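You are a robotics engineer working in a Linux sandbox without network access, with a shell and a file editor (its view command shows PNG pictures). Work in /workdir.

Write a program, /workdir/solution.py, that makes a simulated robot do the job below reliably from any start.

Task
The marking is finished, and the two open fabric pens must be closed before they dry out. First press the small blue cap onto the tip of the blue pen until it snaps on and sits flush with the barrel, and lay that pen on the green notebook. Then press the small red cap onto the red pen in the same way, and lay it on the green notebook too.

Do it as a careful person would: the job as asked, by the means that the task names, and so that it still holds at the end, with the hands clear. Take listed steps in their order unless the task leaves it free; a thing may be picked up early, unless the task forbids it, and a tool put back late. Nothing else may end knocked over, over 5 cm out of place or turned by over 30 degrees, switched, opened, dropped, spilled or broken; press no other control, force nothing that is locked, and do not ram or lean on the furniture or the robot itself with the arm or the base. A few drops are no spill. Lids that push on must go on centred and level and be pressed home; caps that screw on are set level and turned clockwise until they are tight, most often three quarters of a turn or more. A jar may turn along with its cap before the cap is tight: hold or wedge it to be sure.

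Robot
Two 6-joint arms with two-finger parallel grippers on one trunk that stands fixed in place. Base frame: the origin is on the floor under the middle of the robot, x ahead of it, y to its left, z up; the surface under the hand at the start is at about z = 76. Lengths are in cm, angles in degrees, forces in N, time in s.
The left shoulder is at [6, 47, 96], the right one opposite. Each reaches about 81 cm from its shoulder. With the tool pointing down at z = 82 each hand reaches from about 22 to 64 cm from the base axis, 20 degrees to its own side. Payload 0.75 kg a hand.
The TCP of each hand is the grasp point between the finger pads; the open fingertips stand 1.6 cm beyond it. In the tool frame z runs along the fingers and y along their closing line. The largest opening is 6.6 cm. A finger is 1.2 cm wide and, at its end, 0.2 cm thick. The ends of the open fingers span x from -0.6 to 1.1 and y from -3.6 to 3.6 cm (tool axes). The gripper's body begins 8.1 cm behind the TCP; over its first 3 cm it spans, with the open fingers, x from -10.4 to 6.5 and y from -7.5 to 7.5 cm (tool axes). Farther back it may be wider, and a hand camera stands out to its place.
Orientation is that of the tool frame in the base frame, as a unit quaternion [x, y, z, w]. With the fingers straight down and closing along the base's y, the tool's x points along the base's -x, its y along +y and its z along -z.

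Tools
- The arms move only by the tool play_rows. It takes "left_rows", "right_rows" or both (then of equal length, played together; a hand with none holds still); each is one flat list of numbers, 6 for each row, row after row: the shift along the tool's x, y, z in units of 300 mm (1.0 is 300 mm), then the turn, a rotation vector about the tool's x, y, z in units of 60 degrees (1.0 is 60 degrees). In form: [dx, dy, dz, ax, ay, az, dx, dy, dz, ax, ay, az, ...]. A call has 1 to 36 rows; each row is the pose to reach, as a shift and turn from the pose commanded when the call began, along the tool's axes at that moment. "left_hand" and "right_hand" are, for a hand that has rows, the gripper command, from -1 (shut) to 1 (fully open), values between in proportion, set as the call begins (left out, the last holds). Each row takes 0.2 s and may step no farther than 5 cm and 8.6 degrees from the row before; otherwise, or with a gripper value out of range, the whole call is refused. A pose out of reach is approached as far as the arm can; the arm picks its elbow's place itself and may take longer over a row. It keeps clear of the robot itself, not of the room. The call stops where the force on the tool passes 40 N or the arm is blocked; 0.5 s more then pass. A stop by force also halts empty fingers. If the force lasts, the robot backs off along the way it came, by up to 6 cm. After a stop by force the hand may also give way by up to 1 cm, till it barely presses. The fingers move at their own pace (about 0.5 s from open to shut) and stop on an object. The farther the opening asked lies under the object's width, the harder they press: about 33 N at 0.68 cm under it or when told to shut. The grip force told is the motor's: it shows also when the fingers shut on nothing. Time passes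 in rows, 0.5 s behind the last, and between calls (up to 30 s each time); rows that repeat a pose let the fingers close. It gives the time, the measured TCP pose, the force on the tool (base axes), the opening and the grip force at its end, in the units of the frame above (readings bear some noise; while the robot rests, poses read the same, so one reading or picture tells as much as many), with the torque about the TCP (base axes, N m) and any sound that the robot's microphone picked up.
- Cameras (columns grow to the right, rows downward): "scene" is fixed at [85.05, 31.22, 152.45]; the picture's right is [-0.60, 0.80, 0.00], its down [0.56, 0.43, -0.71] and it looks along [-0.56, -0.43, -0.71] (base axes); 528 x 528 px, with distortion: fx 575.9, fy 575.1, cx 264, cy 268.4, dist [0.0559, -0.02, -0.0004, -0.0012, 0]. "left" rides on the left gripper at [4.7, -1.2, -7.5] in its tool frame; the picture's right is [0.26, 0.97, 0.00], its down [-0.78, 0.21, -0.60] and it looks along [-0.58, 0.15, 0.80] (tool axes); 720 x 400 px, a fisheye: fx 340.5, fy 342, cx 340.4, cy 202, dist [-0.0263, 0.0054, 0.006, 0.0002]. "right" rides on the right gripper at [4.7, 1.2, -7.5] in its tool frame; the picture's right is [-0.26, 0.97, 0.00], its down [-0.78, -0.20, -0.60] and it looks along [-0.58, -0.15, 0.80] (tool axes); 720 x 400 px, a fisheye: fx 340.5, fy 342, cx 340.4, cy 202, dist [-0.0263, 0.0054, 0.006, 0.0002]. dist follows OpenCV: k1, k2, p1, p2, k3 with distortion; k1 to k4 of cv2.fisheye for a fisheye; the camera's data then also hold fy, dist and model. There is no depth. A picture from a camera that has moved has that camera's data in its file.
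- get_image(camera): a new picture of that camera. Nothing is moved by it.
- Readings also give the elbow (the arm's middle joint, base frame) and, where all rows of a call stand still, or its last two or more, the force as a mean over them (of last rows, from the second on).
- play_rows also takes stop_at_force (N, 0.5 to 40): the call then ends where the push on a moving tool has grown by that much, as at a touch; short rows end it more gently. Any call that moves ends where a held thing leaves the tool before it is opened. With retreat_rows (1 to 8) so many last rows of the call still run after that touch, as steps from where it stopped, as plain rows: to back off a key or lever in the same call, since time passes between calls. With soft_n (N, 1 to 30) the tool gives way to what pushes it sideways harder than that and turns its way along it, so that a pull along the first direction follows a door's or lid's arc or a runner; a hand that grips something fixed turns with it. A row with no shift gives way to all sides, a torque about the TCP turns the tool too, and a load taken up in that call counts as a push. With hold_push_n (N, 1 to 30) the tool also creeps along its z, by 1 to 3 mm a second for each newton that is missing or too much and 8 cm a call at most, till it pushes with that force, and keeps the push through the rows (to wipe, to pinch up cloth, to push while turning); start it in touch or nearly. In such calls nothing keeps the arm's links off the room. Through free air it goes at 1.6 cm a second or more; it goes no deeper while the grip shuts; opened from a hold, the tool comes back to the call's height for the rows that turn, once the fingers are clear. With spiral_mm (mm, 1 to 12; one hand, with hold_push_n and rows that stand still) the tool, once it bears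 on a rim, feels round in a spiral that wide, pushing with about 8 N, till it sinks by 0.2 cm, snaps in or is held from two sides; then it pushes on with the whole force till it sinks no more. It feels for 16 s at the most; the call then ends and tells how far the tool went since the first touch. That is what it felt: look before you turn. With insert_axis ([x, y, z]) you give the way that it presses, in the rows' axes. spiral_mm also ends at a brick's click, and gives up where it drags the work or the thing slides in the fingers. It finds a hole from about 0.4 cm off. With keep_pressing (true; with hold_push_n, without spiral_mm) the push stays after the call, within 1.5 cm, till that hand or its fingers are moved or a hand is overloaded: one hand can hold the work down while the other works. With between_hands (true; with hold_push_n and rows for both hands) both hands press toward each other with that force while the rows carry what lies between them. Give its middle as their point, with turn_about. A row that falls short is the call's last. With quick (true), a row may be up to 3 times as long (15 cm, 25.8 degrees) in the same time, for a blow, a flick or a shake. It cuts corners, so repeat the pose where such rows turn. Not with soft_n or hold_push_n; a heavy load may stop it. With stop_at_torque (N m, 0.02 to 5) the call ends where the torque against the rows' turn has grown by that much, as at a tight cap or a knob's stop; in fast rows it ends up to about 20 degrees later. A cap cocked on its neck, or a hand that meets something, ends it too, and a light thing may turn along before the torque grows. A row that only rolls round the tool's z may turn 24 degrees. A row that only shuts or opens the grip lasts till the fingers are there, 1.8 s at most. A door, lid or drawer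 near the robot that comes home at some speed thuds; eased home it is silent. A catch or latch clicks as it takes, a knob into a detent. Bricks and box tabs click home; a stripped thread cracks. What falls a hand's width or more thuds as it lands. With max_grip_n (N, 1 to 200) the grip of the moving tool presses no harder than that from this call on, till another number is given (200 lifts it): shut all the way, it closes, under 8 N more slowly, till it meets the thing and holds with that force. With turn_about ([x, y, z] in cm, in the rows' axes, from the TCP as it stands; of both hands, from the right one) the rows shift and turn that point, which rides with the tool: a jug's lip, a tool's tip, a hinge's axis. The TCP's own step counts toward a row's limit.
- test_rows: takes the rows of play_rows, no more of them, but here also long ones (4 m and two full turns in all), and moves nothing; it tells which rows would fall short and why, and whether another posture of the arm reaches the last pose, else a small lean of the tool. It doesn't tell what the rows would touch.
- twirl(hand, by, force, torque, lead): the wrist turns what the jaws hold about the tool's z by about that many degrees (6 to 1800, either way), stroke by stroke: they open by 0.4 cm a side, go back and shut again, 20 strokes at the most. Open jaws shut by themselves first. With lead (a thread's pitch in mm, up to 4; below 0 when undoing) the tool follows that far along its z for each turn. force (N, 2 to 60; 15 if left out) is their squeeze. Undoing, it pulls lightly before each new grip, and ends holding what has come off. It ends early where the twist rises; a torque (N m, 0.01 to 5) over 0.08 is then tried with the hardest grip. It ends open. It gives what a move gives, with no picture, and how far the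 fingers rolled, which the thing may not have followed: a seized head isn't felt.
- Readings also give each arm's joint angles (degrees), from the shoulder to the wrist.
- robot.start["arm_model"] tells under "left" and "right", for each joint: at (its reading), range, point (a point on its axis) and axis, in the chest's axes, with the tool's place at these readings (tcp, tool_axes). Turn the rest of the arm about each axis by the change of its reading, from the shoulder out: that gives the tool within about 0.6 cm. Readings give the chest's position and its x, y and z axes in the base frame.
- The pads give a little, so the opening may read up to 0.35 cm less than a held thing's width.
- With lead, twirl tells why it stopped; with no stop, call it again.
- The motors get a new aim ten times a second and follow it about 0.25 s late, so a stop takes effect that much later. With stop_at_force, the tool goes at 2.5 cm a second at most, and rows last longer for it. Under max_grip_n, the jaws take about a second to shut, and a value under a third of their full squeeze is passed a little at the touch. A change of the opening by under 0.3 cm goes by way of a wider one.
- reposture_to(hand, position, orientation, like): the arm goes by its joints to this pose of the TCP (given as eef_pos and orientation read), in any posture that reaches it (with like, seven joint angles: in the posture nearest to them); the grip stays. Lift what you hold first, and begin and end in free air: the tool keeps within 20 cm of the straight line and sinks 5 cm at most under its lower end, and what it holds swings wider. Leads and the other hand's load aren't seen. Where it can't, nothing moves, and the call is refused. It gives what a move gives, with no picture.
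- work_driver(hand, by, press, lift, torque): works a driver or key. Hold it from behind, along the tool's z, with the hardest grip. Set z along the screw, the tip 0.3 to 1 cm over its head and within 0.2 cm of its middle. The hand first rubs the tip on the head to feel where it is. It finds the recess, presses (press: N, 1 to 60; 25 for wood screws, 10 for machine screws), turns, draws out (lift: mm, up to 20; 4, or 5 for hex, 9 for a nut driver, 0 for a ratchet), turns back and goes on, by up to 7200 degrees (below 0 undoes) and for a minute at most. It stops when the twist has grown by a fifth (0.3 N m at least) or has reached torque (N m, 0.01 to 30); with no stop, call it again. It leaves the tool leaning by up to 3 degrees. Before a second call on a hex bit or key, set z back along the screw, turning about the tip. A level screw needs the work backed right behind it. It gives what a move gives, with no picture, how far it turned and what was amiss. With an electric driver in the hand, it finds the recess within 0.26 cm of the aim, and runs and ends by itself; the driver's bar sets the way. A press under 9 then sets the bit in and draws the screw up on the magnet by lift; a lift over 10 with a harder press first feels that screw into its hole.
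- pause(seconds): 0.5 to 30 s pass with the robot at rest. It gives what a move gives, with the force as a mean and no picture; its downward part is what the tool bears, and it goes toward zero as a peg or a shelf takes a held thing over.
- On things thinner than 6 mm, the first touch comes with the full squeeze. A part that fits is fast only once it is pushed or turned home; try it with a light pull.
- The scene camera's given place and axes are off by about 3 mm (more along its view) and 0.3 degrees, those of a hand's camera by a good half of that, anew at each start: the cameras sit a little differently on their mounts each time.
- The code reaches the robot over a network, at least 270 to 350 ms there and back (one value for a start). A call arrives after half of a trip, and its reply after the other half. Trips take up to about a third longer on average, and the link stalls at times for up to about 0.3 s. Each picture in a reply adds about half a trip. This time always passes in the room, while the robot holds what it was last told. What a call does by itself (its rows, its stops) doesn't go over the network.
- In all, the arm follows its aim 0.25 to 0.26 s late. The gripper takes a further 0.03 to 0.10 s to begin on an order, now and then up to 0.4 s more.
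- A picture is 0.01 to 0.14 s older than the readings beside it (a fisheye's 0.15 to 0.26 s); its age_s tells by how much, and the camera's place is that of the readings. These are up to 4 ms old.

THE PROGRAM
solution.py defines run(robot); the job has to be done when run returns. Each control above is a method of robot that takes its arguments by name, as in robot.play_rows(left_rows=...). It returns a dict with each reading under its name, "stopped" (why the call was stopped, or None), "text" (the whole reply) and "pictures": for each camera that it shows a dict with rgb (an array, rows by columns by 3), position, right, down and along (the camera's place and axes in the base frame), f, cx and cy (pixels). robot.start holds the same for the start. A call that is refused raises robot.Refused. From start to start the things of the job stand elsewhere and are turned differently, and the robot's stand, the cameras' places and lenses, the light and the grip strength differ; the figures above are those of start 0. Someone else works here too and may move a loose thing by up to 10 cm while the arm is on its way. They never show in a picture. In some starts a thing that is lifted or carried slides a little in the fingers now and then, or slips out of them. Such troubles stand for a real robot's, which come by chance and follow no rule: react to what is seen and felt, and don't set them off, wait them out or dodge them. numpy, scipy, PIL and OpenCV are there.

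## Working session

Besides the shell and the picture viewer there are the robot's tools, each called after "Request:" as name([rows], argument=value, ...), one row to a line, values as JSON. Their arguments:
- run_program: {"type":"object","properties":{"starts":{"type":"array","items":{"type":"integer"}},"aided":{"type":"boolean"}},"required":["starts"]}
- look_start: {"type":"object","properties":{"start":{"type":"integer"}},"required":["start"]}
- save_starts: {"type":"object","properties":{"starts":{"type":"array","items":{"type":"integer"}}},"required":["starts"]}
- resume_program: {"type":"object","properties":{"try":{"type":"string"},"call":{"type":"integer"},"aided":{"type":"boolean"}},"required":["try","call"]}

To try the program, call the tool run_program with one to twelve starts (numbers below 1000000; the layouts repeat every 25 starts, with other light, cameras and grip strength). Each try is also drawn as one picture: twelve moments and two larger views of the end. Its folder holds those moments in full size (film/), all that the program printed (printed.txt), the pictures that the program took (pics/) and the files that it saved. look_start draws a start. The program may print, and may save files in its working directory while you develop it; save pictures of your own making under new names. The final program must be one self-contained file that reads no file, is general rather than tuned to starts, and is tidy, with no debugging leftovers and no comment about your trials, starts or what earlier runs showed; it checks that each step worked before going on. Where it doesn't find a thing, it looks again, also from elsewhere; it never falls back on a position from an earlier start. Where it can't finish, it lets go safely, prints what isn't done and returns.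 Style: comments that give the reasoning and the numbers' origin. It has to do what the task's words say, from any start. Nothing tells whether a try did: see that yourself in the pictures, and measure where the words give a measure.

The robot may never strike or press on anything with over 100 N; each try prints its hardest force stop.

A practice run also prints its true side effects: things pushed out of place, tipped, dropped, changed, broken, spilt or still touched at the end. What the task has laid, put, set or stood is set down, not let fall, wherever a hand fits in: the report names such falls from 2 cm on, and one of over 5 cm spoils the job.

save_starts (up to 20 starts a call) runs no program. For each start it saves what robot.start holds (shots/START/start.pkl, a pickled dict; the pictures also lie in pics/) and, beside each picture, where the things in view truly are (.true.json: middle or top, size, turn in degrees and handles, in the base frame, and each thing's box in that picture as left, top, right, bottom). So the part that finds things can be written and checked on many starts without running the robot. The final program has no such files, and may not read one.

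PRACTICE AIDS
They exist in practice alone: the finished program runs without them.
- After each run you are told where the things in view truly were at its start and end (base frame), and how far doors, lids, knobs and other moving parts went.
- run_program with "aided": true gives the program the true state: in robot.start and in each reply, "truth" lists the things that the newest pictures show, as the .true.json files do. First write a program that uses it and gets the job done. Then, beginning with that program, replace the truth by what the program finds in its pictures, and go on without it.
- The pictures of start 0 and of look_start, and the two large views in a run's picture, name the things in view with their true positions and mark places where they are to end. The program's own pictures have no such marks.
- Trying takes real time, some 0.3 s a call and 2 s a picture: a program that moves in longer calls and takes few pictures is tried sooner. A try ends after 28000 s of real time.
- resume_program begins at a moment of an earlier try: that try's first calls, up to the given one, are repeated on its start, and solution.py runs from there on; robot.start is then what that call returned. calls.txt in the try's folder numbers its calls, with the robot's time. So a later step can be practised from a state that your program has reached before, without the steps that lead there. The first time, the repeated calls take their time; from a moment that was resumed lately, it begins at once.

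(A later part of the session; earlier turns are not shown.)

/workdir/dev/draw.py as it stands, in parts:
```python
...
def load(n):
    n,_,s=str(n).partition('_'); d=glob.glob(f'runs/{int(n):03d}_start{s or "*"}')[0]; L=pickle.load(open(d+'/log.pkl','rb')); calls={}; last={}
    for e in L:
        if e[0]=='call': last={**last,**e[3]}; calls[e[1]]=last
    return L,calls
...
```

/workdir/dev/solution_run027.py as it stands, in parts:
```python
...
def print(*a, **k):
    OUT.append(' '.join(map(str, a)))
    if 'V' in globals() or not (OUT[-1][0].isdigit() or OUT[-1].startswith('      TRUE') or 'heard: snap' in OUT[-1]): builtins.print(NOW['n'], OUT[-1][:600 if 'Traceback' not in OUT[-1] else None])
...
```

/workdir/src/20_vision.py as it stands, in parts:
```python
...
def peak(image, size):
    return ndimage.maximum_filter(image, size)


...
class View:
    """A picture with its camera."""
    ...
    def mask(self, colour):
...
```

Request:
run_program(starts=[50,51,52,53,54,55,56,57,58,59,60,61])

```text
start 50: the program ran to its end; ended at 326 s after 198 calls; force stops 0; side effects: none; picture: runs/028_start50/film.png
truly, at the start (base frame, cm): blue fabric pen middle [41.3, 13.7, 76.5], turned -3.0 degrees; notebook middle [51.8, -14.4, 76.7], turned 76.0 degrees; red fabric pen middle [33.3, 13.7, 76.5], turned -3.0 degrees; pen cap middle [31.0, -7.0, 77.7], turned -90.0 degrees; pen cap middle [37.0, -7.0, 77.7], turned -90.0 degrees; pattern weight middle [59.0, 23.5, 77.5], turned -90.0 degrees; pattern weight middle [66.5, 23.7, 77.5], turned -70.0 degrees
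truly, at the end (base frame, cm): blue fabric pen middle [51.4, -15.3, 77.9], turned -125.0 degrees; notebook middle [51.7, -14.4, 76.7], turned 76.0 degrees; red fabric pen middle [52.8, -10.2, 77.9], turned 68.0 degrees; pen cap middle [56.2, -18.5, 78.0], turned -124.0 degrees; pattern weight middle [59.0, 23.5, 77.5], turned -90.0 degrees; pen cap middle [58.3, -12.0, 78.0], turned -109.0 degrees; pattern weight middle [66.5, 23.7, 77.5], turned -70.0 degrees
89 Trying again: the blue pen does not lie on the notebook.
97 Trying again: the red pen is not before the left hand.
101 Trying again: the red pen is not where it was seen.
196 Both pens are capped and lie on the notebook.

start 51: the program ran to its end; ended at 310 s after 187 calls; force stops 0; side effects: none; picture: runs/028_start51/film.png
truly, at the start (base frame, cm): blue fabric pen middle [41.3, 18.7, 76.5], turned -3.0 degrees; notebook middle [48.3, -4.6, 76.6], turned 173.0 degrees; red fabric pen middle [33.3, 18.7, 76.5], turned -3.0 degrees; pen cap middle [37.0, -2.0, 77.7], turned -90.0 degrees; pen cap middle [31.0, -2.0, 77.7], turned -90.0 degrees; pattern weight middle [59.0, 28.5, 77.5], turned -90.0 degrees; pattern weight middle [66.5, 28.7, 77.5], turned -70.0 degrees; pattern weight middle [74.0, 28.3, 77.5], turned -50.0 degrees; pocket welt piece middle [67.0, -7.0, 76.1], its own corners [[58.0, -2.0, 76.0], [58.0, -12.0, 76.0], [76.0, -12.0, 76.1], [76.0, -2.0, 76.0]], 100% lying open; pattern weight middle [81.5, 28.6, 77.5], turned -30.0 degrees
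truly, at the end (base frame, cm): blue fabric pen middle [46.5, -5.0, 77.9], turned 7.0 degrees; notebook middle [48.2, -4.7, 76.6], turned 173.0 degrees; red fabric pen middle [52.5, -5.2, 77.9], turned -8.0 degrees; pattern weight middle [59.0, 28.5, 77.5], turned -90.0 degrees; pen cap middle [45.8, 0.7, 78.0], turned 7.0 degrees; pattern weight middle [66.5, 28.7, 77.5], turned -70.0 degrees; pen cap middle [53.2, 0.5, 78.0], turned -8.0 degrees
76    !! 76 ["left hand out of reach, approached as far as the arm can: row 9 (row 9: the arm can't take that pose from this posture; short by 0.6 cm and 2.0 degrees)"]
185 Both pens are capped and lie on the notebook.

start 52: the program ran to its end; ended at 347 s after 194 calls; force stops 0; side effects: none; picture: runs/028_start52/film.png
truly, at the start (base frame, cm): blue fabric pen middle [41.3, 13.7, 76.5], turned -3.0 degrees; notebook middle [52.5, -16.3, 76.7], turned 87.0 degrees; red fabric pen middle [33.3, 13.7, 76.5], turned -3.0 degrees; pen cap middle [37.0, -7.0, 77.7], turned -90.0 degrees; pen cap middle [31.0, -7.0, 77.7], turned -90.0 degrees; pattern weight middle [59.0, 23.5, 77.5], turned -90.0 degrees; pattern weight middle [66.5, 23.7, 77.5], turned -70.0 degrees; pocket welt piece middle [67.0, -12.0, 76.1], its own corners [[58.0, -7.0, 76.0], [58.0, -17.0, 76.0], [76.0, -17.0, 76.1], [76.0, -7.0, 76.0]], 100% lying open; pattern weight middle [74.0, 23.3, 77.5], turned -50.0 degrees
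truly, at the end (base frame, cm): blue fabric pen middle [52.1, -14.0, 77.9], turned -110.0 degrees; notebook middle [52.5, -16.3, 76.7], turned 87.0 degrees; red fabric pen middle [52.2, -18.2, 77.9], turned -109.0 degrees; pen cap middle [57.7, -20.1, 78.0], turned -110.0 degrees; pattern weight middle [59.0, 23.5, 77.5], turned -90.0 degrees; pen cap middle [57.6, -15.9, 78.0], turned -110.0 degrees; pattern weight middle [66.5, 23.7, 77.5], turned -70.0 degrees
192 Both pens are capped and lie on the notebook.

start 53: the program ran to its end; ended at 321 s after 196 calls; force stops 1, the hardest at 40 N; side effects: none; picture: runs/028_start53/film.png
truly, at the start (base frame, cm): blue fabric pen middle [41.3, 8.7, 76.5], turned -3.0 degrees; notebook middle [53.4, -20.6, 76.7], turned -74.0 degrees; red fabric pen middle [33.3, 8.7, 76.5], turned -3.0 degrees; pen cap middle [37.0, -12.0, 77.7], turned -90.0 degrees; pen cap middle [31.0, -12.0, 77.7], turned -90.0 degrees; pattern weight middle [59.0, 18.5, 77.5], turned -90.0 degrees; pattern weight middle [66.5, 18.7, 77.5], turned -70.0 degrees; pocket welt piece middle [67.0, -17.0, 76.1], its own corners [[58.0, -12.0, 76.0], [58.0, -22.0, 76.0], [76.0, -22.0, 76.1], [76.0, -12.0, 76.0]], 100% lying open
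truly, at the end (base frame, cm): blue fabric pen middle [53.9, -22.1, 77.9], turned -56.0 degrees; notebook middle [53.4, -20.5, 76.7], turned -74.0 degrees; red fabric pen middle [52.1, -17.5, 77.9], turned -53.0 degrees; pen cap middle [58.5, -18.6, 78.0], turned -55.0 degrees; pen cap middle [56.6, -13.8, 78.0], turned -54.0 degrees; pattern weight middle [59.0, 18.5, 77.5], turned -90.0 degrees; pattern weight middle [66.5, 18.7, 77.5], turned -70.0 degrees; pocket welt piece middle [67.1, -16.9, 76.1], its own corners [[58.1, -11.9, 76.0], [58.1, -21.9, 76.0], [76.0, -22.0, 76.1], [76.1, -12.0, 76.0]], 100% lying open
189    !! 189 ['stopped in row 2 (right hand): the force on the tool passed its limit at 40 N (the readings are from after the stop); the commanded pose is now the measured one']
189 Trying again: the right arm was stopped on its way.
194 Both pens are capped and lie on the notebook.

start 54: the program ran to its end; ended at 329 s after 192 calls; force stops 0; side effects: none; picture: runs/028_start54/film.png
truly, at the start (base frame, cm): blue fabric pen middle [41.3, 13.7, 76.5], turned -3.0 degrees; notebook middle [47.4, -10.8, 76.6], turned -180.0 degrees; red fabric pen middle [33.3, 13.7, 76.5], turned -3.0 degrees; pen cap middle [31.0, -7.0, 77.7], turned -90.0 degrees; pen cap middle [37.0, -7.0, 77.7], turned -90.0 degrees; pattern weight middle [59.0, 23.5, 77.5], turned -90.0 degrees; pattern weight middle [66.5, 23.7, 77.5], turned -70.0 degrees; pocket welt piece middle [67.0, -12.0, 76.1], its own corners [[58.0, -7.0, 76.0], [58.0, -17.0, 76.0], [76.0, -17.0, 76.1], [76.0, -7.0, 76.0]], 100% lying open; pattern weight middle [74.0, 23.3, 77.5], turned -50.0 degrees
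truly, at the end (base frame, cm): blue fabric pen middle [50.4, -11.3, 77.9], turned 7.0 degrees; notebook middle [47.4, -10.8, 76.6], turned -180.0 degrees; red fabric pen middle [46.4, -11.4, 77.9], turned 9.0 degrees; pen cap middle [45.5, -5.7, 77.9], turned 8.0 degrees; pattern weight middle [59.0, 23.5, 77.5], turned -90.0 degrees; pen cap middle [49.6, -5.6, 77.9], turned 7.0 degrees; pattern weight middle [66.5, 23.7, 77.5], turned -70.0 degrees
190 Both pens are capped and lie on the notebook.

start 55: the program ran to its end; ended at 437 s after 252 calls; force stops 0; side effects: none; picture: runs/028_start55/film.png
truly, at the start (base frame, cm): blue fabric pen middle [74.2, -40.7, 76.5], turned -48.0 degrees; notebook middle [63.6, -68.2, 76.7], turned -128.0 degrees; red fabric pen middle [68.6, -35.0, 76.5], turned -48.0 degrees; pen cap middle [52.3, -48.1, 77.7], turned -135.0 degrees; pen cap middle [56.6, -52.3, 77.7], turned -135.0 degrees
truly, at the end (base frame, cm): blue fabric pen middle [62.1, -69.6, 77.9], turned -138.0 degrees; notebook middle [63.6, -68.2, 76.7], turned -128.0 degrees; red fabric pen middle [65.0, -66.3, 77.9], turned -141.0 degrees
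46    !! 46 ["left hand out of reach, approached as far as the arm can: row 7 (row 7: the arm can't take that pose from this posture; short by 0.3 cm and 3.0 degrees)"]
249 Both pens are capped and lie on the notebook.

start 56: the program ran to its end; ended at 293 s after 179 calls; force stops 0; side effects: none; picture: runs/028_start56/film.png
truly, at the start (base frame, cm): blue fabric pen middle [41.3, 8.7, 76.5], turned -3.0 degrees; notebook middle [53.5, -19.6, 76.7], turned -101.0 degrees; red fabric pen middle [33.3, 8.7, 76.5], turned -3.0 degrees; pen cap middle [37.0, -12.0, 77.7], turned -90.0 degrees; pen cap middle [31.0, -12.0, 77.7], turned -90.0 degrees; pocket welt piece middle [67.0, -17.0, 76.1], its own corners [[58.0, -12.0, 76.0], [58.0, -22.0, 76.0], [76.0, -22.0, 76.1], [76.0, -12.0, 76.0]], 100% lying open; pattern weight middle [59.0, 18.5, 77.5], turned -90.0 degrees; pattern weight middle [66.5, 18.7, 77.5], turned -70.0 degrees
truly, at the end (base frame, cm): blue fabric pen middle [53.5, -17.2, 77.9], turned -127.0 degrees; notebook middle [53.5, -19.6, 76.7], turned -101.0 degrees; red fabric pen middle [54.2, -22.6, 77.9], turned -123.0 degrees; pen cap middle [59.1, -25.8, 78.0], turned -123.0 degrees; pen cap middle [58.5, -20.1, 78.0], turned 62.0 degrees; pattern weight middle [59.0, 18.5, 77.5], turned -90.0 degrees; pattern weight middle [66.5, 18.7, 77.5], turned -70.0 degrees; pocket welt piece middle [67.0, -17.0, 76.1], its own corners [[58.0, -12.0, 76.0], [58.0, -22.0, 76.0], [76.0, -22.0, 76.1], [76.0, -12.0, 76.0]], 100% lying open
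177 Both pens are capped and lie on the notebook.

start 57: the program ran to its end; ended at 305 s after 186 calls; force stops 0; side effects: none; picture: runs/028_start57/film.png
truly, at the start (base frame, cm): blue fabric pen middle [41.3, 13.7, 76.5], turned -3.0 degrees; notebook middle [49.0, -4.9, 76.6], turned 180.0 degrees; red fabric pen middle [33.3, 13.7, 76.5], turned -3.0 degrees; pen cap middle [31.0, -7.0, 77.7], turned -90.0 degrees; pen cap middle [37.0, -7.0, 77.7], turned -90.0 degrees; pattern weight middle [59.0, 23.5, 77.5], turned -90.0 degrees; pattern weight middle [66.5, 23.7, 77.5], turned -70.0 degrees; pattern weight middle [74.0, 23.3, 77.5], turned -50.0 degrees; pocket welt piece middle [67.0, -12.0, 76.1], its own corners [[58.0, -7.0, 76.0], [58.0, -17.0, 76.0], [76.0, -17.0, 76.1], [76.0, -7.0, 76.0]], 100% lying open
truly, at the end (base frame, cm): blue fabric pen middle [51.2, -5.5, 77.9], turned -13.0 degrees; notebook middle [49.0, -4.9, 76.6], turned 180.0 degrees; red fabric pen middle [47.2, -5.4, 77.9], turned -13.0 degrees; pattern weight middle [59.0, 23.5, 77.5], turned -90.0 degrees; pen cap middle [48.5, 0.2, 77.9], turned -13.0 degrees; pen cap middle [52.5, 0.1, 77.9], turned -14.0 degrees; pattern weight middle [66.5, 23.7, 77.5], turned -70.0 degrees
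184 Both pens are capped and lie on the notebook.

start 58: the program ran to its end; ended at 361 s after 208 calls; force stops 0; side effects: none; picture: runs/028_start58/film.png
truly, at the start (base frame, cm): blue fabric pen middle [41.3, 13.7, 76.5], turned -3.0 degrees; notebook middle [50.0, -15.3, 76.7], turned -92.0 degrees; red fabric pen middle [33.3, 13.7, 76.5], turned -3.0 degrees; pen cap middle [31.0, -7.0, 77.7], turned -90.0 degrees; pen cap middle [37.0, -7.0, 77.7], turned -90.0 degrees; pattern weight middle [59.0, 23.5, 77.5], turned -90.0 degrees; pocket welt piece middle [67.0, -12.0, 76.1], its own corners [[58.0, -7.0, 76.0], [58.0, -17.0, 76.0], [76.0, -17.0, 76.1], [76.0, -7.0, 76.0]], 100% lying open
truly, at the end (base frame, cm): blue fabric pen middle [50.0, -14.7, 77.9], turned -111.0 degrees; notebook middle [50.0, -15.3, 76.7], turned -92.0 degrees; red fabric pen middle [49.9, -19.0, 77.9], turned -111.0 degrees; pen cap middle [55.2, -21.1, 78.0], turned -112.0 degrees; pen cap middle [55.4, -16.8, 78.0], turned -112.0 degrees; pattern weight middle [59.0, 23.5, 77.5], turned -90.0 degrees; pattern weight middle [66.5, 23.7, 77.5], turned -70.0 degrees
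6 Trying again: the blue pen is not before the left hand.
9 Trying again: the blue pen is not where it was seen.
206 Both pens are capped and lie on the notebook.

start 59: the program ran to its end; ended at 328 s after 197 calls; force stops 0; side effects: none; picture: runs/028_start59/film.png
truly, at the start (base frame, cm): blue fabric pen middle [41.3, 13.7, 76.5], turned -3.0 degrees; notebook middle [48.0, -17.6, 76.7], turned -95.0 degrees; red fabric pen middle [33.3, 13.7, 76.5], turned -3.0 degrees; pen cap middle [31.0, -7.0, 77.7], turned -90.0 degrees; pen cap middle [37.0, -7.0, 77.7], turned -90.0 degrees; pattern weight middle [59.0, 23.5, 77.5], turned -90.0 degrees; pattern weight middle [66.5, 23.7, 77.5], turned -70.0 degrees
truly, at the end (base frame, cm): blue fabric pen middle [47.9, -15.8, 77.9], turned -113.0 degrees; notebook middle [48.0, -17.6, 76.7], turned -95.0 degrees; red fabric pen middle [47.6, -19.8, 77.9], turned -113.0 degrees; pen cap middle [53.0, -22.0, 78.0], turned -113.0 degrees; pen cap middle [53.2, -18.0, 78.0], turned -113.0 degrees; pattern weight middle [66.5, 23.7, 77.5], turned -70.0 degrees
5 Trying again: the blue pen is not before the left hand.
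195 Both pens are capped and lie on the notebook.

start 60: the program ran to its end; ended at 306 s after 186 calls; force stops 0; side effects: none; picture: runs/028_start60/film.png
truly, at the start (base frame, cm): blue fabric pen middle [46.3, 8.7, 76.5], turned -3.0 degrees; notebook middle [55.6, -20.6, 76.7], turned 98.0 degrees; red fabric pen middle [38.3, 8.7, 76.5], turned -3.0 degrees; pen cap middle [42.0, -12.0, 77.7], turned -90.0 degrees; pen cap middle [36.0, -12.0, 77.7], turned -90.0 degrees; pattern weight middle [64.0, 18.5, 77.5], turned -90.0 degrees; pocket welt piece middle [72.0, -17.0, 76.1], its own corners [[63.0, -12.0, 76.0], [63.0, -22.0, 76.0], [81.0, -22.0, 76.1], [81.0, -12.0, 76.0]], 100% lying open
truly, at the end (base frame, cm): blue fabric pen middle [54.9, -22.0, 77.9], turned -70.0 degrees; notebook middle [55.6, -20.6, 76.7], turned 98.0 degrees; red fabric pen middle [54.5, -18.0, 77.9], turned -70.0 degrees; pen cap middle [60.3, -20.0, 78.0], turned -73.0 degrees; pen cap middle [59.9, -15.9, 78.0], turned -71.0 degrees; pattern weight middle [64.0, 18.5, 77.5], turned -90.0 degrees
184 Both pens are capped and lie on the notebook.

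start 61: the program ran to its end; ended at 471 s after 260 calls; force stops 0; side effects: none; picture: runs/028_start61/film.png
truly, at the start (base frame, cm): blue fabric pen middle [46.3, 18.7, 76.5], turned -3.0 degrees; notebook middle [43.8, -18.8, 76.6], turned 21.0 degrees; red fabric pen middle [38.3, 18.7, 76.5], turned -3.0 degrees; pen cap middle [36.0, -2.0, 77.7], turned -90.0 degrees; pen cap middle [42.0, -2.0, 77.7], turned -90.0 degrees; pattern weight middle [64.0, 28.5, 77.5], turned -90.0 degrees; pattern weight middle [71.5, 28.7, 77.5], turned -70.0 degrees
truly, at the end (base frame, cm): blue fabric pen middle [45.2, -19.1, 77.9], turned 39.0 degrees; notebook middle [43.8, -18.8, 76.6], turned 21.0 degrees; red fabric pen middle [41.2, -20.2, 77.9], turned 37.0 degrees; pen cap middle [37.6, -15.7, 77.9], turned 36.0 degrees; pen cap middle [41.6, -14.6, 77.9], turned 39.0 degrees; pattern weight middle [64.0, 28.5, 77.5], turned -90.0 degrees
104 Trying again: the red pen is not where it was seen.
115 Trying again: the red pen is not where it was seen.
126 Trying again: the red pen is not where it was seen.
137 Trying again: the red pen is not where it was seen.
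258 Both pens are capped and lie on the notebook.
```

```bash
cd /workdir && cat dev/tr.sh; dev/tr.sh 28 50 80 104 200; echo ------; dev/tr.sh 28 53 180 196 200; echo -----; dev/tr.sh 28 61 98 160 200
```

```text
#!/bin/sh
# tr.sh run start from to [width]
awk -v a=$3 -v b=$4 '/^[0-9]/{n=$1+0} n>=a && n<=b' runs/$(printf %03d $1)_start$2/trace.txt | sed 's/  */ /g; s/\[ /[/g' | cut -c1-${5:-230}
80 135s settle right P[49.53 -14.11 80.96]z[0.3 -0.17 -0.94]x[-0.82 0.46 -0.34] -> None tips 79.30 at [49.62 -13.74 81.08] lead [0.04 -0.21 -0.59]
84 139s lower right 77.75 -> None tips 77.82 at [49.68 -13.68 79.6 ] lead [0.04 -0.21 -0.59]
86 142s set_down right 77.75 -> None 
89 145s resting_rods view89 blue capped [51.29 -14.58 79.08] 14 -> [capped[53.07 -15.19 76.62][0.87 -0.49 0.12]] 
89 145s lies_on_book right -> False 
Trying again: the blue pen does not lie on the notebook.
90 145s find_book -> None [51.96 -13.27 76.85] [21.37 15.96]
92 148s resting_rods view92 blue capped [53.07 -15.19 76.62] 14 -> [capped[52.18 -14.74 77.54][0.87 -0.49 0.08]] 
92 148s lies_on_book right -> True 
95 155s resting_rods view95 red pen [33.25 14.92 76.53] 14 -> [pen[33.15 13.05 76.45][0.04 1. -0. ]] 
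96 158s settle left P[33.25 15.29 79.84]z[0. 0. -1.]x[-0.04 -1. 0. ] -> None tips 78.24 at [33.38 15.2 79.85] lead [-0.25 0.26 -0.66]
97 158s sight left pen[33.15 13.05 76.45][0.04 1. -0. ] 0.60 0.30 RAISED Setback('the red pen is not before the left hand')
Trying again: the red pen is not before the left hand.
101 165s resting_rods view101 red pen [33.15 13.05 76.45] 14 -> [] 
Trying again: the red pen is not where it was seen.
102 165s resting_rods view102 red pen [37.1 -6.02 77.64] 65 -> [] 
------
180 297s laying_pose right -> P[51.32 -19.4 78.54]z[0.29 0.18 -0.94]x[-0.81 -0.48 -0.34] 
182 302s settle right P[51.32 -19.4 81.04]z[0.29 0.18 -0.94]x[-0.81 -0.48 -0.34] -> None tips 79.47 at [51.23 -18.99 81.25] lead [-0.03 -0.2 -0.49]
187 308s lower right 77.75 -> None tips 77.67 at [51.38 -18.92 79.45] lead [-0.03 -0.2 -0.49]
 !! 189 ['stopped in row 2 (right hand): the force on the tool passed its limit at 40 N (the readings are from after the stop); the commanded pose is now the measured one']
189 311s set_down right 77.75 RAISED Stop('the right arm was stopped on its way')
Trying again: the right arm was stopped on its way.
192 314s resting_rods view192 red capped [52.79 -18.06 78.87] 14 -> [capped[52.7 -17.38 77.28][0.82 0.57 0.05]] 
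192 314s lies_on_book right -> True 
194 317s resting_rods view194 blue capped [54.35 -22.23 77.28] 14 -> [capped[54.41 -22.21 77.3 ][0.84 0.53 0.05]] 
194 317s lies_on_book right -> True 
Both pens are capped and lie on the notebook.
-----
99 178s set_down right 77.75 -> None 
101 180s resting_rods view101 blue capped [45.28 -18.69 78.88] 14 -> [capped[45.81 -18.07 77.05][-0.58 0.81 0.02]] 
101 180s lies_on_book right -> True 
104 187s resting_rods view104 red pen [37.36 18.33 76.44] 14 -> [] 
Trying again: the red pen is not where it was seen.
105 187s resting_rods view105 red pen [41.15 -2.41 77.66] 65 -> [pen[37.35 18.33 76.43][0.05 1. 0.01]] 
109 199s resting_rods view109 red pen [41.15 -2.41 77.66] 65 -> [pen[37.35 18.32 76.43][0.05 1. 0.01]] 
111 202s overlook right [27.84 -20.93 95.98] -> view111 
111 202s resting_rods view111 red pen [41.15 -2.41 77.66] 65 -> [pen[42.48 21.54 76.68][0.1 0.99 0.04]] 
113 208s resting_rods view113 red pen [42.48 21.54 76.68] 14 -> [pen[38.78 17.22 78.12][0.06 1. -0.06]] 
115 210s resting_rods view115 red pen [38.78 17.22 78.12] 14 -> [] 
Trying again: the red pen is not where it was seen.
116 210s resting_rods view116 red pen [41.15 -2.41 77.66] 65 -> [pen[37.36 18.33 76.44][0.05 1. 0.01]] 
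120 220s resting_rods view120 red pen [41.15 -2.41 77.66] 65 -> [pen[37.36 18.33 76.43][0.05 1. 0.01]] 
122 223s overlook right [27.84 -20.93 95.98] -> view122 
122 223s resting_rods view122 red pen [41.15 -2.41 77.66] 65 -> [pen[42.48 21.55 76.66][0.11 0.99 0.03]] 
124 228s resting_rods view124 red pen [42.48 21.55 76.66] 14 -> [pen[38.64 17.57 77.51][0.07 1. -0.03]] 
126 231s resting_rods view126 red pen [38.64 17.57 77.51] 14 -> [] 
Trying again: the red pen is not where it was seen.
127 231s resting_rods view127 red pen [41.15 -2.41 77.66] 65 -> [pen[37.34 18.33 76.43][0.05 1. 0.01]] 
131 241s resting_rods view131 red pen [41.15 -2.41 77.66] 65 -> [pen[37.36 18.33 76.43][0.05 1. 0.01]] 
133 243s overlook right [27.84 -20.93 95.98] -> view133 
133 243s resting_rods view133 red pen [41.15 -2.41 77.66] 65 -> [pen[42.44 21.48 76.69][0.11 0.99 0.03]] 
135 249s resting_rods view135 red pen [42.44 21.48 76.69] 14 -> [pen[38.65 17.42 77.7 ][0.07 1. -0.05]] 
137 252s resting_rods view137 red pen [38.65 17.42 77.7 ] 14 -> [] 
Trying again: the red pen is not where it was seen.
138 252s resting_rods view138 red pen [41.15 -2.41 77.66] 65 -> [pen[37.36 18.34 76.44][0.05 1. 0.01]] 
142 262s resting_rods view142 red pen [41.15 -2.41 77.66] 65 -> [pen[37.36 18.28 76.43][0.06 1. 0.01]] 
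144 264s overlook right [27.84 -20.93 95.98] -> view144 
144 264s resting_rods view144 red pen [41.15 -2.41 77.66] 65 -> [pen[42.42 21.43 76.74][0.1 0.99 0.04]] 
146 270s resting_rods view146 red pen [42.42 21.43 76.74] 14 -> [pen[38.64 17.46 77.55][0.07 1. -0.04]] 
148 273s resting_rods view148 red pen [38.64 17.46 77.55] 14 -> [pen[38.53 17.64 77.81][0.06 0.99 -0.11]] 
149 276s settle left P[38.67 19.88 81. ]z[0. 0. -1.]x[-0.06 -1. 0. ] -> None tips 79.34 at [38.89 19.99 80.95] lead [-0.2 0.07 -0.52]
150 276s sight left pen[38.53 17.64 77.81][0.06 0.99 -0.11] 0.60 0.30 -> [pen[38.48 17.31 78.62][0.06 0.99 -0.12], True, [39.89 15.28 88.47]] a0.96 f0.99
151 280s settle left P[38.61 19.55 81.28]z[0. 0. -1.]x[-0.06 -1. 0. ] -> None tips 79.65 at [38.58 19.53 81.26] lead [-0.18 0.08 -0.5 ]
```

View /workdir/runs/028_start61/film.png

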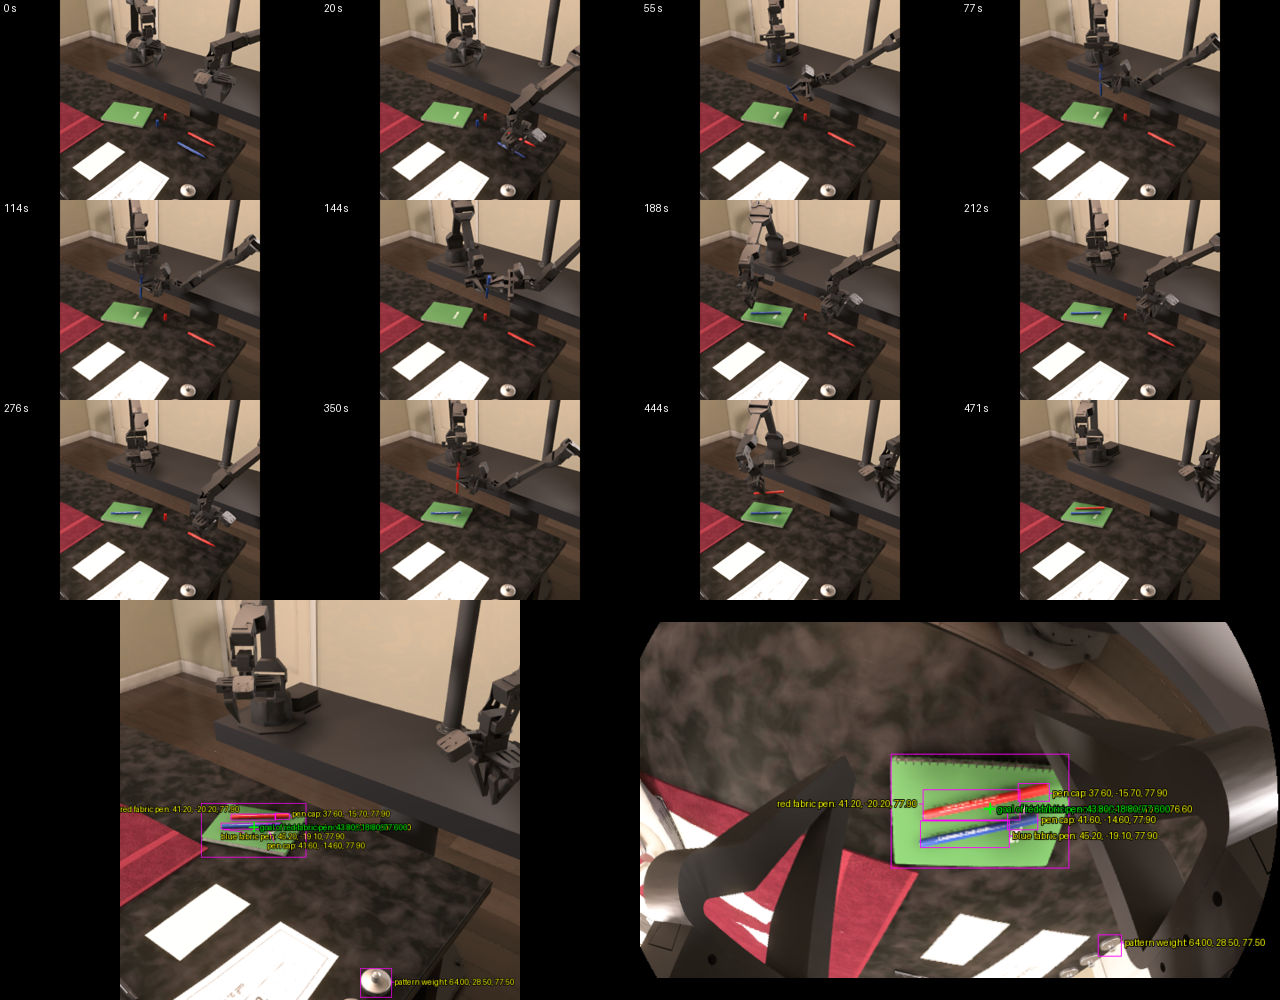

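```bash
cd /workdir && cat dev/masks.py; python3 dev/masks.py red pen 028_61:104,113,115,150
```

```text
# masks.py colour 024_49:202,205 ... -> /tmp/m.png (picture | mask), and the resting matches
import sys,pickle,glob
exec(''.join(open(f).read() for f in sorted(glob.glob('/workdir/src/*.py'))))
np.set_printoptions(precision=2,suppress=True)
colour=sys.argv[1]; kind=sys.argv[2]; ims=[]
for a in sys.argv[3:]:
    r,ns=a.split(':'); r,s=r.split('_')
    L=pickle.load(open(f'/workdir/runs/{r}_start{s}/log.pkl','rb'))
    for n in map(int,ns.split(',')):
        rep=[e[3] for e in L if e[0]=='call' and e[1]==n][0]
        v=View(list(rep['pictures'].values())[0]); m=v.mask(colour)
        im=v.rgb.copy(); im[m>0]=(im[m>0]*0.3+np.array([0,0,0])).astype(np.uint8)
        for o in v.outlines(colour):
            pts=v.at_height(o,BOOK_TOP+.55); mt=resting_match(v,colour,kind,o)
            if len(o)>40: print(a,n,len(o),np.ptp(pts,axis=0),mt and (mt.rod.middle,mt.rod.axis,round(mt.agrees,2),round(mt.filled,2),round(mt.cost,1)))
        im=im[:,110:610] if im.shape[1]==720 else cv2.resize(im,(500,400))
        im=np.ascontiguousarray(im); cv2.putText(im,f'{s}:{n}',(5,20),0,0.7,(255,0,255),2); ims.append(im)
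while len(ims)%3: ims.append(ims[0]*0)
cv2.imwrite('/tmp/m.png',np.vstack([np.hstack(ims[i:i+3]) for i in range(0,len(ims),3)])[...,::-1])
028_61:104,113,115,150 104 424 [ 2.1  12.15  0.  ] (array([38.4 , 17.65, 77.85]), array([ 0.07,  0.99, -0.14]), np.float64(0.84), np.float64(0.99), np.float64(120.7))
028_61:104,113,115,150 113 464 [ 2.   12.28  0.  ] (array([38.78, 17.22, 78.12]), array([ 0.06,  1.  , -0.06]), np.float64(0.94), np.float64(0.99), np.float64(66.4))
028_61:104,113,115,150 115 399 [ 2.09 12.16  0.  ] (array([38.54, 17.61, 77.74]), array([ 0.06,  0.99, -0.12]), np.float64(0.85), np.float64(0.99), np.float64(108.3))
028_61:104,113,115,150 150 111 [0.98 2.08 0.  ] None
028_61:104,113,115,150 150 497 [1.78 8.7  0.  ] None
```

View /tmp/m.png

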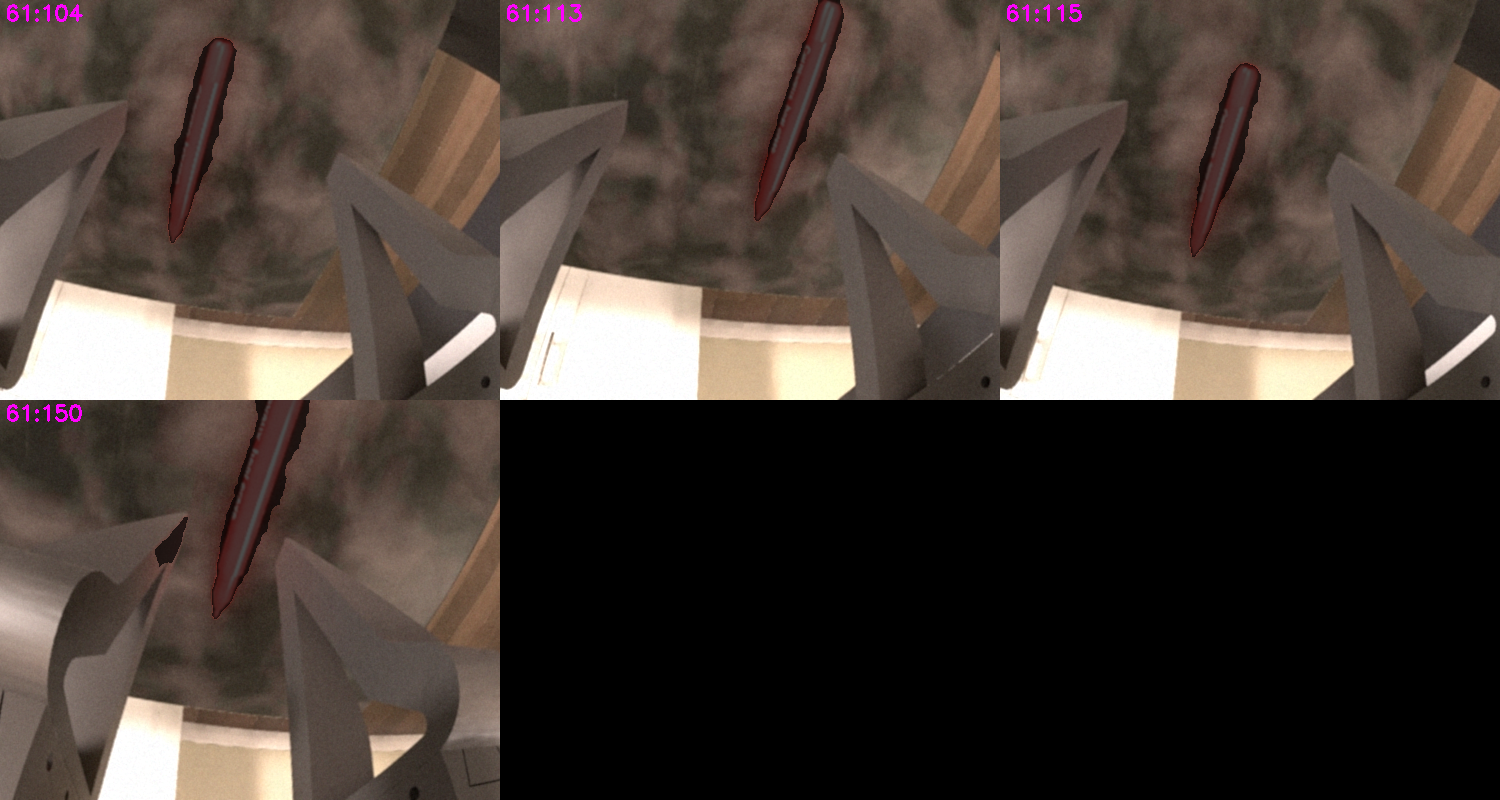

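```bash
cd /workdir && cat > /tmp/prof.py <<'EOF'
import sys,pickle,glob
exec(''.join(open(f).read() for f in sorted(glob.glob('/workdir/src/*.py'))))
np.set_printoptions(precision=2,suppress=True,linewidth=250)
L=pickle.load(open('/workdir/runs/028_start61/log.pkl','rb'))
ims=[]
for n,row,c0,c1 in ((104,130,275,345),(150,100,325,405)):
    rep=[e[3] for e in L if e[0]=='call' and e[1]==n][0]
    v=View(list(rep['pictures'].values())[0])
    rgb=cv2.GaussianBlur(v.rgb.astype(np.float32),(0,0),0.9)
    ex=rgb[...,0]-rgb[...,1:].max(axis=2)
    print(n)
    for c in range(c0,c1,2): print(c,rgb[row,c].round(),ex[row,c].round(),(ex[row,c]/rgb[row,c,0]).round(2),peak(ex,61)[row,c].round(),v.mask('red')[row,c])
    ims.append(cv2.resize(v.rgb[0:280,200:480],None,fx=2.5,fy=2.5))
cv2.imwrite('/tmp/m.png',np.hstack(ims)[...,::-1])
EOF
python3 /tmp/prof.py
```

```text
104
275 [104.  80.  70.] 24.0 0.23 127.0 0
277 [105.  81.  70.] 24.0 0.23 127.0 0
279 [108.  82.  73.] 26.0 0.24 127.0 0
281 [104.  79.  70.] 25.0 0.24 127.0 0
283 [103.  78.  69.] 25.0 0.24 127.0 0
285 [102.  77.  68.] 26.0 0.25 127.0 0
287 [103.  75.  68.] 28.0 0.27 127.0 0
289 [102.  73.  66.] 29.0 0.29 127.0 0
291 [102.  70.  62.] 32.0 0.31 127.0 0
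293 [101.  66.  57.] 35.0 0.34 127.0 1
295 [101.  63.  55.] 38.0 0.38 127.0 1
297 [152.  99.  94.] 52.0 0.34 129.0 1
299 [238. 160. 154.] 78.0 0.33 129.0 1
301 [248. 143. 138.] 105.0 0.42 129.0 1
303 [253. 148. 144.] 104.0 0.41 129.0 1
305 [254. 158. 154.] 96.0 0.38 129.0 1
307 [254. 161. 157.] 93.0 0.36 129.0 1
309 [249. 166. 162.] 82.0 0.33 129.0 1
311 [252. 209. 206.] 43.0 0.17 129.0 1
313 [255. 242. 238.] 13.0 0.05 129.0 1
315 [252. 193. 189.] 60.0 0.24 129.0 1
317 [248. 136. 132.] 112.0 0.45 129.0 1
319 [215.  96.  90.] 119.0 0.56 129.0 1
321 [142.  64.  58.] 78.0 0.55 129.0 1
323 [107.  63.  56.] 44.0 0.41 129.0 1
325 [103.  67.  61.] 36.0 0.35 129.0 1
327 [98. 65. 60.] 33.0 0.33 129.0 1
329 [96. 67. 60.] 29.0 0.3 129.0 0
331 [95. 69. 60.] 27.0 0.28 129.0 0
333 [94. 69. 61.] 25.0 0.26 129.0 0
335 [92. 69. 59.] 24.0 0.26 129.0 0
337 [93. 70. 61.] 24.0 0.25 129.0 0
339 [96. 72. 65.] 24.0 0.25 129.0 0
341 [99. 76. 67.] 24.0 0.24 129.0 0
343 [103.  79.  70.] 24.0 0.23 129.0 0
150
325 [76. 54. 46.] 22.0 0.29 164.0 0
327 [76. 53. 45.] 23.0 0.3 164.0 0
329 [73. 51. 43.] 23.0 0.31 164.0 0
331 [72. 47. 41.] 24.0 0.34 164.0 0
333 [71. 44. 38.] 27.0 0.38 164.0 0
335 [70. 42. 37.] 28.0 0.4 164.0 0
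337 [68. 38. 32.] 30.0 0.44 164.0 0
339 [68. 36. 30.] 32.0 0.47 164.0 0
341 [70. 36. 29.] 34.0 0.49 164.0 0
343 [72. 34. 27.] 38.0 0.53 164.0 1
345 [97. 58. 52.] 40.0 0.41 164.0 1
347 [196. 159. 152.] 37.0 0.19 164.0 1
349 [252. 202. 197.] 50.0 0.2 164.0 1
351 [248. 135. 132.] 113.0 0.45 164.0 1
353 [248. 111. 108.] 137.0 0.55 164.0 1
355 [254. 128. 125.] 126.0 0.49 164.0 1
357 [254. 141. 137.] 113.0 0.45 164.0 1
359 [254. 149. 145.] 105.0 0.41 164.0 1
361 [254. 151. 147.] 102.0 0.4 164.0 1
363 [252. 152. 149.] 100.0 0.4 164.0 1
365 [249. 158. 155.] 91.0 0.37 164.0 1
367 [251. 199. 196.] 52.0 0.21 164.0 1
369 [255. 245. 244.] 10.0 0.04 164.0 1
371 [255. 231. 228.] 23.0 0.09 164.0 1
373 [251. 173. 169.] 78.0 0.31 158.0 1
375 [251. 133. 129.] 118.0 0.47 148.0 1
377 [229. 107. 100.] 123.0 0.54 148.0 1
379 [154.  66.  58.] 88.0 0.57 148.0 1
381 [100.  48.  40.] 52.0 0.52 148.0 1
383 [90. 49. 42.] 41.0 0.46 148.0 1
385 [87. 50. 45.] 37.0 0.43 148.0 1
387 [85. 52. 46.] 33.0 0.38 146.0 1
389 [82. 54. 45.] 28.0 0.34 134.0 1
391 [79. 51. 43.] 27.0 0.35 134.0 0
393 [77. 52. 44.] 25.0 0.33 134.0 0
395 [77. 55. 46.] 22.0 0.28 134.0 0
397 [76. 56. 46.] 20.0 0.26 134.0 0
399 [75. 58. 48.] 18.0 0.23 134.0 0
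401 [71. 56. 47.] 15.0 0.21 134.0 0
403 [70. 55. 45.] 15.0 0.22 134.0 0
```

View /tmp/m.png

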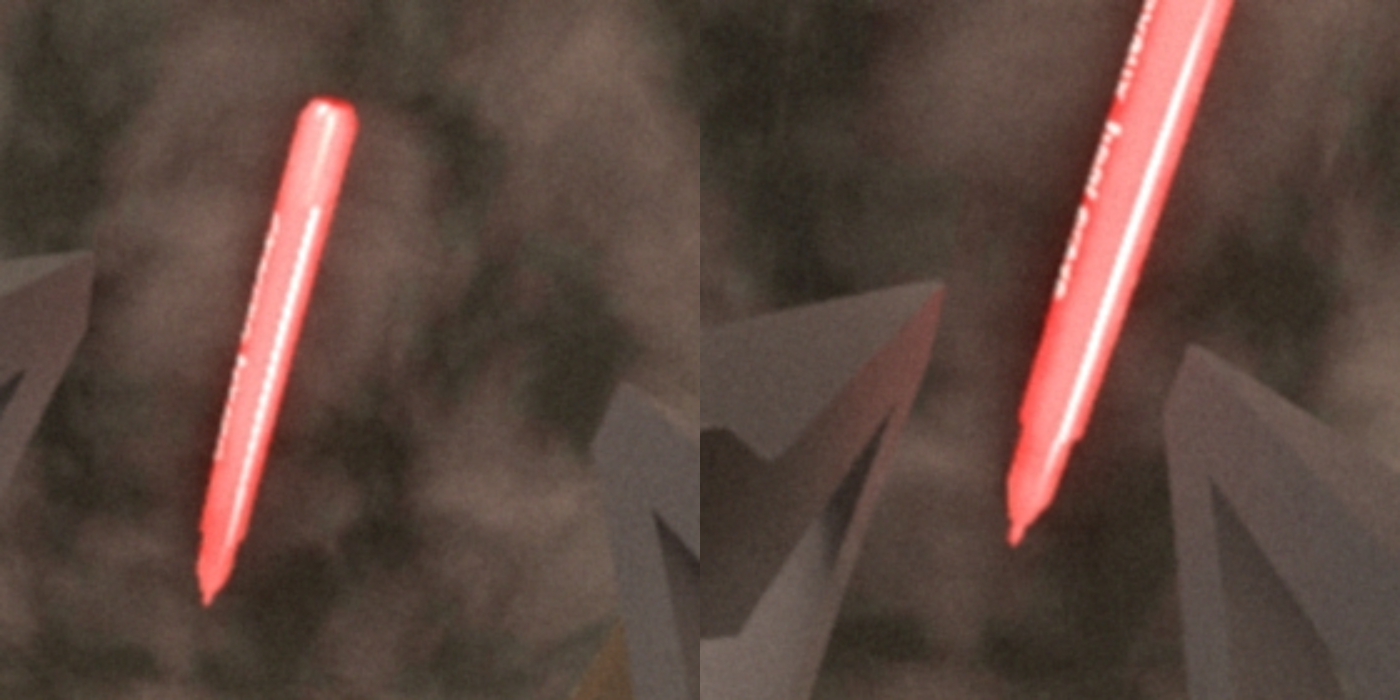

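```bash
cd /workdir && ls dev; cat dev/trace.py; ls runs | sed 's/_.*//' | uniq -c | tr '\n' ' '; du -sh runs; df -h /workdir | tail -1
```

```text
base.py
build.sh
calls.py
cam.py
capgrips.py
depth2.py
draw.py
e1.py
e2.py
e3.py
e4.py
e5.py
e6.py
e7.py
e8.py
e9.py
excess.py
exp.sh
fall.py
fine.py
fits.py
fric.py
full.py
green.py
kin.py
lay.py
masks.py
mkset.py
mock.py
mont.py
moved.py
moves.py
press.py
solution_run013.py
solution_run018.py
solution_run019.py
solution_run024.py
solution_run027.py
st0.py
sub.py
t_capped.py
t_depth.py
t_held.py
t_pair.py
t_reach.py
t_rest.py
t_scene.py
touch.py
tr.sh
trace.py
vision_outline.py
welt.py

# ---- development tracing (not part of the final program)
import pickle, traceback, functools
np.set_printoptions(precision=2, suppress=True, linewidth=200)
import builtins, sys
OUT = []
def print(*a, **k):
    OUT.append(' '.join(map(str, a)))
    if 'V' in globals() or not (OUT[-1][0].isdigit() or OUT[-1].startswith('      TRUE') or 'heard: snap' in OUT[-1]): builtins.print(NOW['n'], OUT[-1][:600 if 'Traceback' not in OUT[-1] else None])
LOG = []; NOW = {'t': 0, 'n': 0}
def _show(x):
    if isinstance(x, Arm): return x.side
    if isinstance(x, Match): return f'{_show(x.rod)} a{x.agrees:.2f} f{x.filled:.2f} c{x.cost:.1f}'
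    if isinstance(x, Rod): return f'{x.kind}{x.middle}{x.axis}'
    if isinstance(x, Pose): return f'P{x.p}z{x.R[:,2]}x{x.R[:,0]}'
    if isinstance(x, View): return f'view{getattr(x,"n",0)}'
    if isinstance(x, (Job, Evidence)): return ''
    if isinstance(x, np.ndarray): return str(x) if x.size < 7 else ''
    if isinstance(x, (list, tuple)): return '[' + ', '.join(map(_show, x)) + ']'
    if isinstance(x, float): return f'{x:.2f}'
    return str(x)
def _note(view, rod): LOG.append(('fit', getattr(view, 'n', 0), tuple(rod), JOB[0].colour))
def _trace(owner, name):
    f = owner[name] if isinstance(owner, dict) else getattr(owner, name)
    @functools.wraps(f)
    def g(*a, **k):
        try: r = f(*a, **k)
        except Exception as e:
            print(f"{NOW['n']} {NOW['t']:.0f}s {name}", *map(_show, a), 'RAISED', repr(e)); raise
        extra = ''; shown = a; res = r
        arms = [x for x in a if isinstance(x, Arm)]
        if name == 'grip': extra = ' held ' + ' '.join(_show(x.held) + f' w{x.opening}' for x in arms)
        if name in ('settle', 'lower'): extra = f' tips {arms[0].tip_height:.2f} at {arms[0].pose.p} lead {arms[0].lead}'; shown = a[:2]
        if name == 'held_match':
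            _note(a[0], r[0].rod); shown = [a[0], a[2]]; res = [r[0]._replace(rod=r[0].rod.in_tool(a[3])), r[1]]; extra = f'gain {LAST[-2].cost - LAST[-1].cost:.1f}'
        if name == 'paired_match':
            cap, pen = r[1], r[3].rod; way = cap.at(-CAP_HALF) - pen.at(NIB); shown = [a[4] if len(a) > 4 else k['doubt']]; res = r[0]
            extra = ' '.join(f'a{m.agrees:.2f} f{m.filled:.2f}' for m in r[2:]) + f' OFF {across(way, pen.axis)} gap {way@pen.axis:.2f} ang {np.degrees(cap.axis-pen.axis)}'
            for v, m in zip(a[0], r[2:]): _note(v, m.rod)
            _note(a[0][1], cap)
        if name == 'sight': extra = f'a{LAST[-1].agrees:.2f} f{LAST[-1].filled:.2f}'; LOG.append(('fit', NOW['n'], tuple(r[0]), a[0].colour))
        if name == 'resting_rods' and r and JOB[0]: _note(a[0], r[0])
        if name == 'find_book': extra = f'{a[0].book.middle} {a[0].book.size}'
        print(f"{NOW['n']} {NOW['t']:.0f}s {name}", *map(_show, shown), '->', _show(res), extra)
        return r
    if isinstance(owner, dict): owner[name] = g
    else: setattr(owner, name, g)
for _n in ('held_match', 'paired_match', 'resting_rods'): _trace(globals(), _n)
for _n in ('settle', 'lower', 'grip'): _trace(Arm, _n)
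for _n in ('find_book', 'sight', 'press', 'hand_over', 'laying_pose', 'lies_on_book', 'wears_cap', 'set_down', 'overlook'): _trace(Job, _n)
_locate = locate; LAST = []
def locate(*a, **k):
    LAST.append(_locate(*a, **k)); return LAST[-1]
_view = Job.view
JOB = [None]
def _view2(self, camera):
    JOB[0] = self; v = _view(self, camera); v.n = NOW['n']; return v
Job.view = _view2
class Spy:
    def __init__(s, r):
        s.r = r; s.start = r.start; s.Refused = r.Refused; s.last = None
        LOG.append(('call', 0, 'start', dict(r.start)))
    def __getattr__(s, name):
        def call(**k):
            rep = getattr(s.r, name)(**k); NOW['n'] += 1; NOW['t'] = rep.get('t', NOW['t'])
            LOG.append(('call', NOW['n'], name, dict(rep)))
            t = [l for l in rep['text'].split('\n') if not l.startswith(('left_', 'right_', 'chest', 't:', 'left joints', 'right joints', 'taken', 'stops so far'))]
            if t: print('   !!', NOW['n'], t)
            if name == 'get_image' and 'truth' in rep:
                now = [(o['name'][:7], o['centre'], o.get('yaw'), o.get('tilt')) for o in rep['truth'] if 'pen' in o['name'] or 'note' in o['name']]
                new = [o for o in now if o not in (s.last or [])]; s.last = (s.last or []) + new
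                if new: print('      TRUE', new)
            return rep
        return call
if 'DROP' in globals():   # practice: let go of a thing once, right after lifting it
    _pick = Job.pick
    def _pick2(self, arm, rod, *a):
        _pick(self, arm, rod, *a); key = self.colour, rod.kind
        if key in DROP:
            yaw, tip, down = DROP.pop(key); yaw *= np.sin(1e3 * self.robot.start["left_eef_pos"][0]); P = arm.aim; arm.play(arm.path(Pose(P.p - down * UP, turn(yaw * UP) @ P.R @ turn(-tip * Y))))
            held = arm.held; arm.release(); arm.held = held; arm.play([arm.aim] * 4, 0.0)
    Job.pick = _pick2
    _sd = Job.set_down
    def _sd2(self, arm, *a):
        if arm.held.kind == 'capped' and DROP.pop((self.colour, 'lay'), None):
            held = arm.held; arm.release(); arm.held = held; arm.play([arm.aim] * 4, 0.0)
        _sd(self, arm, *a)
    Job.set_down = _sd2
_run = run
def run(robot):
    try: _run(Spy(robot))
    except Exception: print(traceback.format_exc())
    if 'V' not in globals(): pickle.dump(LOG, open('log.pkl', 'wb')); open('trace.txt', 'w').write('\n'.join(OUT) + '\n')
      1 003       1 004       1 005       1 006       1 007       1 008       2 009       6 010       6 011       6 012      10 013       1 014       1 015      10 016       1 017      10 018       8 019       6 020       1 021       1 022       8 023      10 024       6 025       1 026      10 027      12 028 9.3G	runs
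/dev/vda        252G   11G   71G  14% /
```

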